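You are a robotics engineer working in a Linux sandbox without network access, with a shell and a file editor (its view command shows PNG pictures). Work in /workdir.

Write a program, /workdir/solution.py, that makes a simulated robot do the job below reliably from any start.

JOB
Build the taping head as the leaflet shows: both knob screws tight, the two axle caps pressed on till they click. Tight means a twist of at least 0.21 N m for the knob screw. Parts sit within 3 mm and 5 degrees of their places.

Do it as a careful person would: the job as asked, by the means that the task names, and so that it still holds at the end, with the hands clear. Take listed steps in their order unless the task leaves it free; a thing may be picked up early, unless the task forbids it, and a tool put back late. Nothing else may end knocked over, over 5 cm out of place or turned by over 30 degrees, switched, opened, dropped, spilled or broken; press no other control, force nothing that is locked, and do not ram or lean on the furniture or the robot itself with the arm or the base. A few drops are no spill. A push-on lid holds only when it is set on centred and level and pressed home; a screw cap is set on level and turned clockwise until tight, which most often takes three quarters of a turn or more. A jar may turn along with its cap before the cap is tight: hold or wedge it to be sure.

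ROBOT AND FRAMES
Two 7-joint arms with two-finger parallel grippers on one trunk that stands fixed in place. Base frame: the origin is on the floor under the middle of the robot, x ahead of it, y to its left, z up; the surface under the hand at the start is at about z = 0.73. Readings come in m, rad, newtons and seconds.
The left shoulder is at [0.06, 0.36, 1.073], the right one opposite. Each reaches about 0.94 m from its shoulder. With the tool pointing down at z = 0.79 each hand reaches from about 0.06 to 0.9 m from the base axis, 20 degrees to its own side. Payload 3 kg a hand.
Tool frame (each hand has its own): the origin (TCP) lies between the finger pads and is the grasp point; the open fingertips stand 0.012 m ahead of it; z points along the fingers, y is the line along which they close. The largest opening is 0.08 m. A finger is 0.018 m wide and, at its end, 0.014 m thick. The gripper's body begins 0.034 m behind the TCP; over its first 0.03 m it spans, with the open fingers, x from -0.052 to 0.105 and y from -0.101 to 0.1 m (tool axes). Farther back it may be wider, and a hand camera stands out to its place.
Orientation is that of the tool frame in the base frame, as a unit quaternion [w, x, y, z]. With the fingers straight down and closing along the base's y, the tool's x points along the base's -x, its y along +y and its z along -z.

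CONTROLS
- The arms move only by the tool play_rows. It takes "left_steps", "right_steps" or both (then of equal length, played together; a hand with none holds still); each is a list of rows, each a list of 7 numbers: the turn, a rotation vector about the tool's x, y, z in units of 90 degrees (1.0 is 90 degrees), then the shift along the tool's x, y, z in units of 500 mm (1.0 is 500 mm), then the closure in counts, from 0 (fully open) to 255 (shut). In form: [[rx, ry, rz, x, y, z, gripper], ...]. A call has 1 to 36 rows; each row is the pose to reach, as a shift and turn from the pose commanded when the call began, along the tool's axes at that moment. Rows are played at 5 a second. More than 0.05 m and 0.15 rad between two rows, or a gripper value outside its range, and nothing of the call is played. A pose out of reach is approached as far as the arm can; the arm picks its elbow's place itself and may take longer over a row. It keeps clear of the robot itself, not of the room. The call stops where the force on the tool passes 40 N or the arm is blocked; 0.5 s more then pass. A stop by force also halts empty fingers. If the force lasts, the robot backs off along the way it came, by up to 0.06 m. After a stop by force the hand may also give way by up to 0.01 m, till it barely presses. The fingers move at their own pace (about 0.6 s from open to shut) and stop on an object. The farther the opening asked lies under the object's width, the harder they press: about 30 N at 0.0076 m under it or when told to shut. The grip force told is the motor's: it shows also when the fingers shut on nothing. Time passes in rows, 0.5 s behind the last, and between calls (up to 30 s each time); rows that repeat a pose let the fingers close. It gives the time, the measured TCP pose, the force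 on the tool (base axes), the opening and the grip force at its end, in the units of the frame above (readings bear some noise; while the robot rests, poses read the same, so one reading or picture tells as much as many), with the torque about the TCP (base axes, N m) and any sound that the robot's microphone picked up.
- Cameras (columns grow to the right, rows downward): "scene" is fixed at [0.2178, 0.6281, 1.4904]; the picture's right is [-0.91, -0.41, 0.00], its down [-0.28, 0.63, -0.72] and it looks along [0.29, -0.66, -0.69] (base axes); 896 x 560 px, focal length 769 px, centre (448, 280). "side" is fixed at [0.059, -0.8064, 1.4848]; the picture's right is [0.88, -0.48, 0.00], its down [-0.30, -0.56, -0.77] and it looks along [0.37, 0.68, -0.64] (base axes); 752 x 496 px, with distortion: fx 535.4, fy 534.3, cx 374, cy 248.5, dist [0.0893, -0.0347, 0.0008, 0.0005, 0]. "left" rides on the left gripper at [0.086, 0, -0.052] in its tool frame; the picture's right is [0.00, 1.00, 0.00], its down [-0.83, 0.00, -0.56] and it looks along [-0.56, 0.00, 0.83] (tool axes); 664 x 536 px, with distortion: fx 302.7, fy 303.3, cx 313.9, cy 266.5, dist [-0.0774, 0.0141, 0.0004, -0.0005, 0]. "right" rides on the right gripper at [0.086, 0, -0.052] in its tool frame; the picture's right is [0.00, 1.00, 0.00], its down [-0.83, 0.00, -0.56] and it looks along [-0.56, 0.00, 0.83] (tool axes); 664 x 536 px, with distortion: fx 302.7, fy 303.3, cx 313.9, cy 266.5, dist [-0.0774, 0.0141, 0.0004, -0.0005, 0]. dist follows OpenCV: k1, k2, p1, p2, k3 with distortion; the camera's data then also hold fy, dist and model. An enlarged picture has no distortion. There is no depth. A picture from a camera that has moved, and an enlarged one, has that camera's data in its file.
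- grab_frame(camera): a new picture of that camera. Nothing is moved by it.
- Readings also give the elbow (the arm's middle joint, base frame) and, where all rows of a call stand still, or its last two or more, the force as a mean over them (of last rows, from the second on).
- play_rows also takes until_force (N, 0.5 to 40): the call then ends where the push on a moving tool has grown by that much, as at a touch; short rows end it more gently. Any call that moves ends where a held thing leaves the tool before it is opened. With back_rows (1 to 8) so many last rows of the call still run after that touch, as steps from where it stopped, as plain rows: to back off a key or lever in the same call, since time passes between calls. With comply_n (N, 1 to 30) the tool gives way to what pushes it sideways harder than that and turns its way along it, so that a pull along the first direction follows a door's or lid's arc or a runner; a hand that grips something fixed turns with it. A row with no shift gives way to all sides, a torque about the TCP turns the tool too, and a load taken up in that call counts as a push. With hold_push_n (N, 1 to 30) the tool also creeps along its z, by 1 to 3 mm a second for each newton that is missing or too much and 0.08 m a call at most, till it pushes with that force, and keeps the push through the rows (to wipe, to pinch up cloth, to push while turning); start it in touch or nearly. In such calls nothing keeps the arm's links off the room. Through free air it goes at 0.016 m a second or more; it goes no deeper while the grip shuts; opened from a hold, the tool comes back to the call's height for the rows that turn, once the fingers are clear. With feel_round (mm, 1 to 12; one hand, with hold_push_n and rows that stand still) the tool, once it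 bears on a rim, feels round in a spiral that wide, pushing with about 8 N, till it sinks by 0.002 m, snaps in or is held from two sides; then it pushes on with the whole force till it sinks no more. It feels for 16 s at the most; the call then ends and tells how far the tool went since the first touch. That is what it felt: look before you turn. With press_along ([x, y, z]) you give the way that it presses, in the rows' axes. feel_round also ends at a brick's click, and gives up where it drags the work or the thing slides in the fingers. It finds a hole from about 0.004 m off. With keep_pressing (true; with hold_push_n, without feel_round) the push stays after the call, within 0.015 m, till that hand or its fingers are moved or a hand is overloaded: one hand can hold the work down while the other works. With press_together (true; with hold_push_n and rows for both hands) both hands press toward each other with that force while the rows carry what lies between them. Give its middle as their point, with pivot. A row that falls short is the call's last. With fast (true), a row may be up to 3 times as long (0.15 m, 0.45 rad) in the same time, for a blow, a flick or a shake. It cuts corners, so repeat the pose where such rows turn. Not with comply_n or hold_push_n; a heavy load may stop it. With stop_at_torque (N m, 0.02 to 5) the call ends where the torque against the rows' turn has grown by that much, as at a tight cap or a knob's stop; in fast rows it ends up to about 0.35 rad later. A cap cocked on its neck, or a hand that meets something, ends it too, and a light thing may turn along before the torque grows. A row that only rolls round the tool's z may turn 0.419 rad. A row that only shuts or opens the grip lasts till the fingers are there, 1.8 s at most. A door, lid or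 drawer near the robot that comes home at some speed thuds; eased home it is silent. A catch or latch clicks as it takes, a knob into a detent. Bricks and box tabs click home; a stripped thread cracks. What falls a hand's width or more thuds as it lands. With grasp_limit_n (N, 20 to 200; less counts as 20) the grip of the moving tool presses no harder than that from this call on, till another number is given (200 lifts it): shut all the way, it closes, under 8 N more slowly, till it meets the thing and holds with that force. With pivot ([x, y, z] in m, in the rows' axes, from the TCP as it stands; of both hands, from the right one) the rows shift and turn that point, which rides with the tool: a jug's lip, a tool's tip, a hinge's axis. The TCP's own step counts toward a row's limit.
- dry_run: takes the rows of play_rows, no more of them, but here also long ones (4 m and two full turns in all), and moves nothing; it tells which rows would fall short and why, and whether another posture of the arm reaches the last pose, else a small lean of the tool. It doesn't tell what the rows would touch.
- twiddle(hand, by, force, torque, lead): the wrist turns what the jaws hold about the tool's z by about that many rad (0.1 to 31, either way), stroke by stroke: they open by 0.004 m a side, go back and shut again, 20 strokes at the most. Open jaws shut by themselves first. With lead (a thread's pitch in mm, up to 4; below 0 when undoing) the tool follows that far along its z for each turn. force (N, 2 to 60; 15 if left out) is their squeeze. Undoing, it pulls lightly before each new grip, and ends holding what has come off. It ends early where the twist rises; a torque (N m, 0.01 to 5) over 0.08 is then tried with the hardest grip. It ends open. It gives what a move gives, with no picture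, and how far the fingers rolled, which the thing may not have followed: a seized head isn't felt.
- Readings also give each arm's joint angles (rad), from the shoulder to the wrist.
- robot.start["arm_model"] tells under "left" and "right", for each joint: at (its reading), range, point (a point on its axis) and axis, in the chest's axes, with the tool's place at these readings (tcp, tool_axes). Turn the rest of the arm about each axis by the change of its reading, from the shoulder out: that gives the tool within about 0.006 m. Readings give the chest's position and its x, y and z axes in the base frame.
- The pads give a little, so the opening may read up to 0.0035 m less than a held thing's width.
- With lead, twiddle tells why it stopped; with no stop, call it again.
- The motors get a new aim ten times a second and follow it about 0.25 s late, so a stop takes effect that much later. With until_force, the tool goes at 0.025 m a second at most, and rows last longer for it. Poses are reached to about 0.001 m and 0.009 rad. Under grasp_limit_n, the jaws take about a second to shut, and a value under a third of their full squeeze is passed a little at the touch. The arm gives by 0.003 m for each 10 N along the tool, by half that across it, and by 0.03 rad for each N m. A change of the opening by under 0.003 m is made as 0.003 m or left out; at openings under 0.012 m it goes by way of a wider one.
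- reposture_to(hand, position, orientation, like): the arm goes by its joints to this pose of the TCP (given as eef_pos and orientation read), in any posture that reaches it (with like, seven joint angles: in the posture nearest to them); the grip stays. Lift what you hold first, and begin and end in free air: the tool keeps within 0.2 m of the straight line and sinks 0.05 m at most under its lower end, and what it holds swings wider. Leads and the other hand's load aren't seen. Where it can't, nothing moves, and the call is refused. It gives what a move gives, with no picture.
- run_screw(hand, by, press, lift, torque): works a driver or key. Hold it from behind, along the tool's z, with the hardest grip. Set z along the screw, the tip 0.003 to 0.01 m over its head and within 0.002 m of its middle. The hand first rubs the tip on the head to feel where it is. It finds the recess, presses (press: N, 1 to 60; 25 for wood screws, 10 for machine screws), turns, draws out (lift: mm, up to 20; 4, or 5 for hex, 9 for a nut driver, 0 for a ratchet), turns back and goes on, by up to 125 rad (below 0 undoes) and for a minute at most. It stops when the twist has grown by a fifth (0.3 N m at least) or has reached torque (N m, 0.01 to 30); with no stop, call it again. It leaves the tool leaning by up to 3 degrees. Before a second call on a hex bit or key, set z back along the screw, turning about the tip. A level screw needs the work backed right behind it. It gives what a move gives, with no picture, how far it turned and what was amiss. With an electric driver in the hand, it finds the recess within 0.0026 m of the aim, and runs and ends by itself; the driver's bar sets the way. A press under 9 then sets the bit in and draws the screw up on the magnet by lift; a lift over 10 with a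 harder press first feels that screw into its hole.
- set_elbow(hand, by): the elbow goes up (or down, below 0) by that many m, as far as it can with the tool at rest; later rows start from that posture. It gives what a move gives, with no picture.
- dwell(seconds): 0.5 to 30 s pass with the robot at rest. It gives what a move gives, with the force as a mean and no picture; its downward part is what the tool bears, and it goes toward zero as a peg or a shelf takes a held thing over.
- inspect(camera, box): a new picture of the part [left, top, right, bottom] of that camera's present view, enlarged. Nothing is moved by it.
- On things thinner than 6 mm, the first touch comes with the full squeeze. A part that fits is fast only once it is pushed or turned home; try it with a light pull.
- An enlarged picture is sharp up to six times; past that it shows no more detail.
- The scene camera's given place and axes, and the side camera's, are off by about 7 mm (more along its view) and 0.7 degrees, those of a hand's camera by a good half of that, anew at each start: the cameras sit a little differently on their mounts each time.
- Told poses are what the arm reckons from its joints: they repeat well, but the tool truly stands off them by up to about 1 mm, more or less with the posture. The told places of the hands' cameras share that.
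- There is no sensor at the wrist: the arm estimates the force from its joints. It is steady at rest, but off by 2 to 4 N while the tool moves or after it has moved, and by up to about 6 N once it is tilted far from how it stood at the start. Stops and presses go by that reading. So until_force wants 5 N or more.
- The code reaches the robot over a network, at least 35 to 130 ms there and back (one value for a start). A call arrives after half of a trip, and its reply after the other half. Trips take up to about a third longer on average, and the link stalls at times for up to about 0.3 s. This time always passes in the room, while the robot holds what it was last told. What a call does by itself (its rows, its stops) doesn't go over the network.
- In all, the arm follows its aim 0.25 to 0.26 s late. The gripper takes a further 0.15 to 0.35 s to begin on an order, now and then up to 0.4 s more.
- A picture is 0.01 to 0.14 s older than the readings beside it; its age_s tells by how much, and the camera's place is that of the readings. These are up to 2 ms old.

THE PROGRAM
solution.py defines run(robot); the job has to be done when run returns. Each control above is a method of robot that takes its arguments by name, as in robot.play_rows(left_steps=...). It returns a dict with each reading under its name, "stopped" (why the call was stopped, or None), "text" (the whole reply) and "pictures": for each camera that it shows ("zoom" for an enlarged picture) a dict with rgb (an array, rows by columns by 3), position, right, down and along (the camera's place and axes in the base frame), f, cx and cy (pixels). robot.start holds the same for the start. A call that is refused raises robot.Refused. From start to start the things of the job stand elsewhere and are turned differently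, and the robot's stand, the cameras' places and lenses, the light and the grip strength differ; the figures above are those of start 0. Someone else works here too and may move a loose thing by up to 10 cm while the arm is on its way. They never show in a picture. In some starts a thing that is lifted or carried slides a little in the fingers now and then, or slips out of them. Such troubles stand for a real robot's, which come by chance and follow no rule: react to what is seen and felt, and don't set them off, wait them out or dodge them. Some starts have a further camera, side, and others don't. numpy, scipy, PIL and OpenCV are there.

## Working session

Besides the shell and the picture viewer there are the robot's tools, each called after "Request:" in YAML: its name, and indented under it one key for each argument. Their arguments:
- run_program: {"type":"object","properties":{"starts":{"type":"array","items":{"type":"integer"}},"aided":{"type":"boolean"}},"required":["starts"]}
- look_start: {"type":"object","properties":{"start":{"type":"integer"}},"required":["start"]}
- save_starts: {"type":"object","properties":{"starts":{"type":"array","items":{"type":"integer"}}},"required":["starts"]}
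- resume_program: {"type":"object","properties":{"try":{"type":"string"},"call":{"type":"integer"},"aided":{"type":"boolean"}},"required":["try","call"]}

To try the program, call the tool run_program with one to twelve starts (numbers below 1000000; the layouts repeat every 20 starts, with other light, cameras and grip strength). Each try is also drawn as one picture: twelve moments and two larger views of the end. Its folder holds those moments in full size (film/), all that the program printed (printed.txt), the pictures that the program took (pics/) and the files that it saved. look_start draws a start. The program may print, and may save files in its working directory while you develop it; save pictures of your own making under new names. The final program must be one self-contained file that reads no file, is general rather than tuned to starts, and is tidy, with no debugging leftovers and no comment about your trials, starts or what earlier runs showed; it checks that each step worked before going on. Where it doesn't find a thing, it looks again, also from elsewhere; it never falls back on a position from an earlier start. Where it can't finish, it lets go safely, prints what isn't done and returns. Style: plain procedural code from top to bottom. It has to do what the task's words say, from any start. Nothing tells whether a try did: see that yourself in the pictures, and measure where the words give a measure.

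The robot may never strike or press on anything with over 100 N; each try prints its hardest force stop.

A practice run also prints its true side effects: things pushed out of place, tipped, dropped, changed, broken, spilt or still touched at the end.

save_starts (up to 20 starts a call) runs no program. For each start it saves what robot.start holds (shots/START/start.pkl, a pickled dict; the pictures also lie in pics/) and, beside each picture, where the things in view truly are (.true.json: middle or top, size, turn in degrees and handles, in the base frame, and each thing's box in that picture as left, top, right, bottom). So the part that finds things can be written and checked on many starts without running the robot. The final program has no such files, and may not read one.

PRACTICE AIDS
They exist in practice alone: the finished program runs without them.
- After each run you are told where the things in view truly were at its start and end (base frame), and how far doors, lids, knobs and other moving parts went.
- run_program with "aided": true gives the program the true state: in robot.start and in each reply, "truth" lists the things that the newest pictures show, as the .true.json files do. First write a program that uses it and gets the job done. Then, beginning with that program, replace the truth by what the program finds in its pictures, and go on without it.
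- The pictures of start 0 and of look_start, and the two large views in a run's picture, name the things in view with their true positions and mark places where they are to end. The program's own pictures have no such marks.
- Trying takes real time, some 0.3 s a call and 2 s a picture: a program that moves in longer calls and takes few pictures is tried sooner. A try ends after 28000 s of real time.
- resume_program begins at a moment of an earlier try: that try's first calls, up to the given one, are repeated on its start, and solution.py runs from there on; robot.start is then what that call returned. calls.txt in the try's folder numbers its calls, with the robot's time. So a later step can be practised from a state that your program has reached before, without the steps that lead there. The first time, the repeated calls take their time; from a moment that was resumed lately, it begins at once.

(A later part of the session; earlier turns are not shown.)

```bash
cd /workdir; cat src/60_handle.py src/70_job.py
```

```text
# ---------------------------------------------------------------- handling

def rise(robot, hand):
    """Lifts the hand straight up; an arm too folded or too stretched for that takes it up at a slant."""
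    start = ARMS[hand]["tool"]
    top = aloft(start, boxes_of(hand))
    if fell_short(play(robot, hand, between(start, top, 0.012), rest=3)) and off_by(hand, top) > 0.01:
        out = (start[:3, 3] - SHOULDER[hand]) * [1, 1, 0]
        move(robot, hand, pose(0.05 * np.sign(0.5 - norm(out)) * unit(out)) @ top, rest=3)


def let_go(robot, hand):
    """Opens the jaws and lifts the hand clear."""
    arm = ARMS[hand]
    opening = arm["opening"]
    if arm["held"]:
        opening = max(opening, opening_for(arm["held"]["kind"], arm["grip"]))
    arm["held"] = None
    set_jaws(robot, hand, opening)
    rise(robot, hand)


def holds(hand):
    """Whether the thing that was taken still keeps the jaws apart."""
    arm = ARMS[hand]
    return bool(arm["held"]) and arm["opening"] > 0.005


def grasp(robot, hand, thing, grip):
    """Lowers the open jaws round a thing and shuts them. Tells whether they hold it."""
    arm = ARMS[hand]
    move(robot, hand, aloft(thing["T"] @ grip, boxes_of(hand), skin_of(thing)[:, 2].max() + 0.006), rest=1)
    feel(robot, hand, thing["T"] @ grip, rest=1)
    if off_by(hand, thing["T"] @ grip) > 0.003:
        return False
    grip = inv(thing["T"]) @ arm["tool"]
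    set_jaws(robot, hand, 0)
    centre = carry(inv(grip), np.array(HOLDS[thing["kind"]][0]) * MM)
    arm["held"], arm["grip"] = thing, grip @ pose([0, centre[1], 0])
    excess = arm["opening"] + JAW_PLAY - opening_for(thing["kind"], arm["grip"])
    return holds(hand) and excess < 0.007 and (excess > -0.007 or not upright(thing["T"]))


def take(robot, hand, thing, grip):
    """Takes a thing by the planned grip and lifts it. Tells whether it is in the hand."""
    tool = thing["T"] @ grip
    set_jaws(robot, hand, opening_for(thing["kind"], grip))
    if not hover(robot, hand, tool):
        return False
    lost = gone([look(robot, hand)], middle(thing), 0.25)
    if not lost and is_there(robot, hand, thing):
        over = aloft(thing["T"] @ grip, boxes_of(hand), skin_of(thing)[:, 2].max() + 0.01)
        stopped = move(robot, hand, over, rest=3)["stopped"]
        view = look(robot, hand, skin_of(thing))
        in_place = measure_thing(view, thing, 2) or not shows(view, thing)
        if in_place and not stopped and grasp(robot, hand, thing, grip):
            rise(robot, hand)
            if holds(hand):
                return True
        let_go(robot, hand)
    look_for(robot, lost or [thing])
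    if thing.get("sure") and not lost:
        MISSES.append((hand, tool))
    return False


def best_seat(robot, hand, base, seats):
    """The seat, turned as suits the arm, at which the held thing can be put down."""
    arm = ARMS[hand]
    make_room(robot, hand)
    points = obstacles(without(arm["held"]))
    choices = rated(arm["held"]["kind"], [base @ seat for seat in seats], arm["grip"], points)[hand] if seats else []
    for _ in range(12):
        if not choices:
            break
        if in_reach(robot, hand, visit(arm["held"]["kind"], choices[0][1], arm["grip"])):
            return inv(base) @ choices[0][1]
        choices = unlike(choices)
    return None


def sight(robot, hand, seat, grip):
    """Measures the head with the empty hand from where the plate, which hides it, is to be put on."""
    if travel(robot, hand, raised(head()["T"] @ seat @ grip, 0.07)) and is_there(robot, hand, head()):
        move(robot, hand, raised(head()["T"] @ seat @ grip, 0.05), rest=3)
        if is_there(robot, hand, head()):
            return True
    look_for(robot, [head()])
    return False


def line_up(robot, hand, host, seat):
    """Brings the held thing to just over its seat, measuring both on the way. Gives the goal, or None.

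    A host that does not show from here is looked at with the other hand, which then does for the next try.
    """
    arm, thing = ARMS[hand], ARMS[hand]["held"]
    goal = host["T"] @ seat if host else seat
    if not hover(robot, hand, goal @ arm["grip"]):
        return None
    mouth = TABLE_Z + MM * {"head": PIN_TOP, "block": BLOCK_TOP, None: 6}[host and host["kind"]]
    just_seen = host and host.pop("sure", False)
    for margin in (0.009, 0.004):
        if not holds(hand):
            return None
        measure_grip(robot, hand)
        if host and thing["kind"] != "plate":
            if not is_there(robot, hand, host) and not just_seen:
                rise(robot, hand)
                look_for(robot, [host])
                return None
            goal = host["T"] @ seat
        lowest_point = carry(goal, MODELS[thing["kind"]]["skin"])[:, 2].min()
        over = goal @ pose((mouth + margin - lowest_point) * goal[2, :3]) @ arm["grip"]
        if is_blocked(move(robot, hand, over, rest=3)):
            rise(robot, hand)
            return None
    return goal if holds(hand) and off_by(hand, over) < 0.004 else None


def relative(places, host):
    return [inv(host["T"]) @ place for place in places] if host else places


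def lower(robot, hand, goal, hole):
    """Lowers the held thing to the goal, feeling round for the hole if it meets a rim. Tells whether it is there."""
    arm, thing = ARMS[hand], ARMS[hand]["held"]
    out_of_reach = fell_short(feel(robot, hand, goal @ arm["grip"], rest=1))
    for attempt in range(3):
        short = thing["T"][2, 3] - goal[2, 3]
        if not hole or not holds(hand) or out_of_reach or short < 0.003:
            break
        if attempt == 0:
            feel(robot, hand, raised(arm["tool"], -short), 12, rest=1)
        else:
            play(robot, hand, [arm["tool"]], rest=9, hold_push_n=12, feel_round=3,
                 press_along=(-UP @ arm["tool"][:3, :3]).tolist())
    return holds(hand) and thing["T"][2, 3] < goal[2, 3] + (0.003 if hole else 0.015)


def put(robot, hand, host, seats):
    """Brings the held thing to one of the seats, on the host or else on the table. Gives its pose, or None."""
    for _ in range(3):
        seat = best_seat(robot, hand, host["T"] if host else np.eye(4), seats) if holds(hand) else None
        if seat is None:
            break
        goal = line_up(robot, hand, host, seat)
        if goal is None:
            continue
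        if lower(robot, hand, goal, bool(host)):
            return goal
        if holds(hand):
            rise(robot, hand)
            if host and ARMS[hand]["held"]["kind"] == "plate":
                look_for(robot, [host])
    return None


def leave(robot, hand, place):
    """Lets the held thing go at its place, or after it has slipped out, and sees where it is."""
    thing = ARMS[hand]["held"]
    let_go(robot, hand)
    if place is not None:
        thing["T"] = place
    if place is None or abs(tilt_of(place) - as_it_rests(thing)) > 3 or not is_there(robot, hand, thing, 8):
        look_for(robot, [thing])


def set_aside(robot, hand):
    """Puts down what the hand holds, wherever there is room; if the arm can get nowhere, right where it is."""
    thing, place = ARMS[hand]["held"], None
    for block in things("block") if thing["kind"] == "screw" else []:
        place = put(robot, hand, block, relative(block_holes(), block))
    for tilt, *_ in sorted(RESTS[thing["kind"]], key=lambda rest: abs(rest[0] - tilt_of(thing["T"]))):
        if place is None and holds(hand):
            place = put(robot, hand, None, free_places(thing, tilt))
    if place is None and holds(hand):
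        feel(robot, hand, raised(ARMS[hand]["tool"], TABLE_Z - skin_of(thing)[:, 2].min()))
    leave(robot, hand, place)


def approach(robot, ways, opening, points):
    """Brings a hand to over the start of the easiest of these ways of the tool. Gives hand and way, or None."""
    boxes = hand_boxes(opening)
    rooms = [max(room_cost(tool, boxes, points) for tool in way) for way in ways]
    choices = [(room + arm_cost(hand, way).max(), hand, way) for room, way in zip(rooms, ways) for hand in HANDS
               if room < np.inf and lowest(way, boxes).min() > TABLE_Z + MM]
    for _, hand, way in sorted(choices, key=lambda choice: choice[0])[:12]:
        make_room(robot, hand)
        set_jaws(robot, hand, opening)
        above = raised(way[0], 0.02)
        if in_reach(robot, hand, [above, way[0], way[len(way) // 2], way[-1]]) and hover(robot, hand, way[0]):
            move(robot, hand, above, rest=2)
            return hand, way
    return None


def rake(robot, thing):
    """Draws a part that lies where it cannot be taken toward free room, with the shut fingertips on its back.

    Tells whether that could be tried.
    """
    if thing.get("strokes") == 6 or (thing["kind"] == "screw" and upright(thing["T"])):
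        return False
    thing["strokes"] = thing.get("strokes", 0) + 1
    body, easel = skin_of(thing), things("easel")[0]
    easel["T"] = easel["T"] @ pose([0, 0, np.clip(carry(inv(easel["T"]), body)[:, 2].min(), -0.015, 0)])
    points = np.vstack([skin_of(other) for other in without(thing)])
    back, nearest = np.r_[middle(thing)[:2], body[:, 2].max()], cKDTree(points)
    tools = [pose(back, pointing(yaw * DEG, -side * tilt * DEG)) @ pose([-side * 0.009, 0, -0.012])
             for side, yaw, tilt in itertools.product((1, -1), range(0, 360, 20), (10, 20, 30, 40))]
    for away in sorted(circle(1, 0, sides=12), key=lambda way: -nearest.query(body + 0.02 * way)[0].min())[:4]:
        stroke = np.array([pose(share * (0.036 * away - 0.008 * UP)) for share in (0, 0.5, 1)])
        plan = approach(robot, [stroke @ tool for tool in tools if tool[:3, 2] @ away < 0.02], 0, points)
        if plan:
            hand, way = plan
            touch = feel(robot, hand, raised(way[0], -0.008), 6)
            if touch["stopped"] and not is_blocked(touch):
                tool = ARMS[hand]["tool"]
                play(robot, hand, between(tool, pose(0.036 * away) @ tool, 0.002), hold_push_n=8,
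                     press_along=(-UP @ tool[:3, :3]).tolist())
            rise(robot, hand)
            look_for(robot, [thing])
            return True
    return False


def steer_head(robot, ways, opening):
    """Takes hold of the head, leads it along the easiest of these ways of the tool, and sees where it is then."""
    plan = approach(robot, ways, opening, obstacles(without(head())))
    if not plan:
        return
    hand, way = plan
    if not feel(robot, hand, way[0], rest=1)["stopped"]:
        set_jaws(robot, hand, 0)
        play(robot, hand, list(way), rest=2)
        set_jaws(robot, hand, opening)
        head()["T"] = way[-1] @ inv(way[0]) @ head()["T"]
    rise(robot, hand)
    if not is_there(robot, hand, head(), 8):
        look_for(robot, [head()])


def tip_frame(robot):
    """Tips the frame by a pin, to each side in turn, so that a part that has fallen in slides off the deck.

    Tells whether that could be tried.
    """
    if not things("head") or is_covered() or any(map(holds, HANDS)) or head().get("tips") == 6:
        return False
    head()["tips"] = head().get("tips", 0) + 1
    pin, side = (CHUTE_PINS[1], 1) if head()["tips"] % 2 else (GUIDE_PINS[1], -1)
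    edge = head()["T"] @ pose([0, side * 0.063, 0.002])
    angles = [*range(0, 27, 3), *[27] * 8, *range(24, -1, -3)]
    arc = np.array([edge @ pose(rotation=turn("x", -side * a * DEG)) @ inv(edge) for a in angles])
    holds_on_pin = [pose(np.array([*pin, PIN_TOP - 2]) * MM, pointing(yaw * DEG)) for yaw in (90, -90)]
    steer_head(robot, [arc @ head()["T"] @ hold for hold in holds_on_pin], 0.02)
    return True


def shift_head(robot, thing):
    """Lifts the head, once a screw holds its plate, a little away from a part that it shuts in.

    Tells whether that could be tried; it is done once at the most.
    """
    if len(things("screw")) == KIT["screw"] or head().get("shifted"):
        return False
    shell, neighbours = MODELS["head"]["skin"], obstacles(without(head()))
    bounds, beyond = np.array([[shell.min(0), shell.max(0)]]), obstacles(without(head(), thing))
    shifts = [shift for shift in circle(0.028, 0, sides=12)
              if clearance(pose(shift) @ head()["T"], bounds, neighbours) > 0.005]
    costs = [cost_to_take(thing, np.vstack([beyond, skin_of(head()) + shift])) for shift in shifts]
    if min(costs, default=np.inf) == np.inf:
        return False
    head()["shifted"] = True
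    hop = [(0, 0), (0, 4), (0, 8), (0.3, 8), (0.7, 8), (1, 8), (1, 6), (1, 3), (1, 0)]
    track = np.array([pose(share * shifts[np.argmin(costs)] + height * MM * UP) for share, height in hop])
    holds_on_handle = [pose(np.array([*HANDLE, PLATE_TOP + 20]) * MM, pointing(yaw * DEG)) for yaw in (0, 180)]
    steer_head(robot, [track @ head()["T"] @ hold for hold in holds_on_handle], 0.03)
    return True


# ----------------------------------------------------------------- the job

# The leaflet's steps: the part, its seat on the frame, and how far over that the hand stops.
STEPS = [("lower bush", (*PRESS_PIN, 12.7), 42), ("press", (*PRESS_PIN, 17.7), 1),
         ("upper bush", (*PRESS_PIN, 61.7), 3), *[("guide", (*pin, 12.7), 1) for pin in GUIDE_PINS],
         ("wiper", (*WIPER_PIN, 12.7), 1), ("chute", (-2, -46, 12.3), 1),
         *[("sleeve", (*post, 12.5), 1) for post in POSTS], ("plate", (0, 0, 80.3), 0.5),
         *[("screw", (*post, 73.4), 4) for post in POSTS],
         *[("cap", (*pin, 86), 4) for pin in (PRESS_PIN, WIPER_PIN)]]
TORQUE, LEAST_TORQUE, PITCH = 0.34, 0.28, 1.25


def turn_in(robot, hand, angle, torques):
    """Turns the screw by the angle, once for each torque. Tells whether the twist came up."""
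    for torque in torques:
        why = read_arms(robot.twiddle(hand=hand, by=angle, torque=torque, lead=PITCH))["stopped"] or ""
        slipped = re.search(r"about ([0-9.]+) N m", why)
        if "torque asked for" in why or (slipped and float(slipped[1]) >= LEAST_TORQUE):
            return True
    return False


def tighten(robot, hand):
    """Turns the screw in until the twist comes up, and then follows that up. Tells whether it is tight."""
    if not turn_in(robot, hand, 31, [TORQUE] * 3) and not turn_in(robot, hand, 4, [LEAST_TORQUE] * 3):
        return False
    turn_in(robot, hand, 2, [TORQUE] * 3)
    return True


def click_on(robot, hand):
    """Presses the cap down. Tells whether it was heard to snap on."""
    feel(robot, hand, raised(ARMS[hand]["tool"], -0.014), 28)
    return any("snap" in sound or "click" in sound for sound in SOUNDS)


FASTENERS = {"screw": tighten, "cap": click_on}


def gap_over(robot, hand, thing, seat):
    """How far over its seat the picture shows the part, or None if it is not there."""
    thing["T"] = head()["T"] @ seat
    is_there(robot, hand, head())
    thing["T"] = place = head()["T"] @ seat
    heights = np.arange(0, (PIN_TOP + 4) * MM - seat[2, 3], 0.004)
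    for some in (heights[:1], heights):
        view = look(robot, hand, np.vstack([skin_of(thing), skin_of(thing) + some[-1] * UP]))
        T, share = clearest(fit(thing["kind"], raised(place, height), [view], (0.7, 0.7, 3, 0.5, 0.5, 1), 2.5,
                                without(thing)) for height in some)
        if share > (0.8 if some is not heights else 0.6):
            return T[2, 3] - place[2, 3]
    return None


def finish(robot, hand, thing, grip, seat, stop):
    """Fastens a part that has been lowered on to the head, lets go and checks it. Tells whether it is on."""
    kind = thing["kind"]
    seat = seat @ pose(rotation=turn("z", heading((inv(head()["T"]) @ thing["T"])[:, 0]) * (kind in ROUND)))
    fast = kind not in FASTENERS
    for _ in range(3):
        if holds(hand) and kind in FASTENERS:
            fast = FASTENERS[kind](robot, hand)
        let_go(robot, hand)
        gap = gap_over(robot, hand, thing, seat)
        if gap is None:
            return False
        if fast and gap < max(0.002, stop - 0.004):
            return True
        thing["T"] = head()["T"] @ raised(seat, gap)
        grip = aloft(grip, hand_boxes(FULL_OPENING)[[0, 3]], HOLDS[kind][1] * MM)
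        set_jaws(robot, hand, opening_for(kind, grip))
        if grasp(robot, hand, thing, grip) and kind not in FASTENERS:
            feel(robot, hand, head()["T"] @ raised(seat, stop) @ ARMS[hand]["grip"], 20)
    let_go(robot, hand)
    raise Trouble(f"the {NAMES[kind]} does not go home")


def fit_part(robot, kind, place, stop):
    """One step of the leaflet."""
    seat = pose(np.array(place) * MM)
    for _ in range(10):
        thing, hand, tool, goals, host = next_move(robot, kind, raised(seat, stop * MM))
        grip, seats = inv(thing["T"]) @ tool, relative(goals, host)
        if kind == "plate" and host and not sight(robot, hand, seat, grip):
            continue
        if not take(robot, hand, thing, grip):
            continue
        SOUNDS.clear()
        place = put(robot, hand, host, seats)
        over_seat = host is head() and norm((inv(head()["T"] @ seat) @ thing["T"])[:2, 3]) < 0.01
        if place is None and holds(hand):
            set_aside(robot, hand)
        elif not over_seat:
            leave(robot, hand, place)
        elif finish(robot, hand, thing, grip, seat, stop * MM):
            MODELS["head"] = joined(MODELS["head"], MODELS[kind], seat[:3, 3])
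            THINGS[:] = without(thing)
            for other in THINGS:
                other["sure"] = False
            return
        else:
            look_for(robot, [thing])
    raise Trouble(f"the {NAMES[kind]} could not be fitted")


def fetch_early(robot):
    """Moves away the small parts that would be shut in once the head has been built up."""
    built = MODELS["head"]
    for kind, place, _ in STEPS:
        built = joined(built, MODELS[kind], np.array(place) * MM)
    with_margin = carry(head()["T"], built["skin"] * [1.06, 1.11, 1])
    points = np.vstack([with_margin, obstacles(things("easel") + things("block"))])
    for thing in 2 * (things("cap") + things("screw")):
        if not (thing["kind"] == "screw" and upright(thing["T"])) and cost_to_take(thing, points) > 4:
            plan = choose(robot, [thing], free_places(thing, as_it_rests(thing)))
            if plan and take(robot, plan[1], thing, inv(thing["T"]) @ plan[2]):
                set_aside(robot, plan[1])


def withdraw(robot, hand):
    """Gets the hand empty and out of the way."""
    try:
        if holds(hand):
            set_aside(robot, hand)
        park(robot, hand)
    except (Trouble, robot.Refused) as trouble:
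        print(f"The {hand} hand is not clear: {trouble}")


def run(robot):
    set_up(robot)
    done = 0
    try:
        take_stock(robot)
        fetch_early(robot)
        for step in STEPS:
            fit_part(robot, *step)
            done += 1
    except (Trouble, robot.Refused) as trouble:
        print(f"Stopped: {trouble}.")
        print("Not fitted:", ", ".join(NAMES[kind] for kind, _, _ in STEPS[done:]))
    for hand in HANDS:
        withdraw(robot, hand)
```

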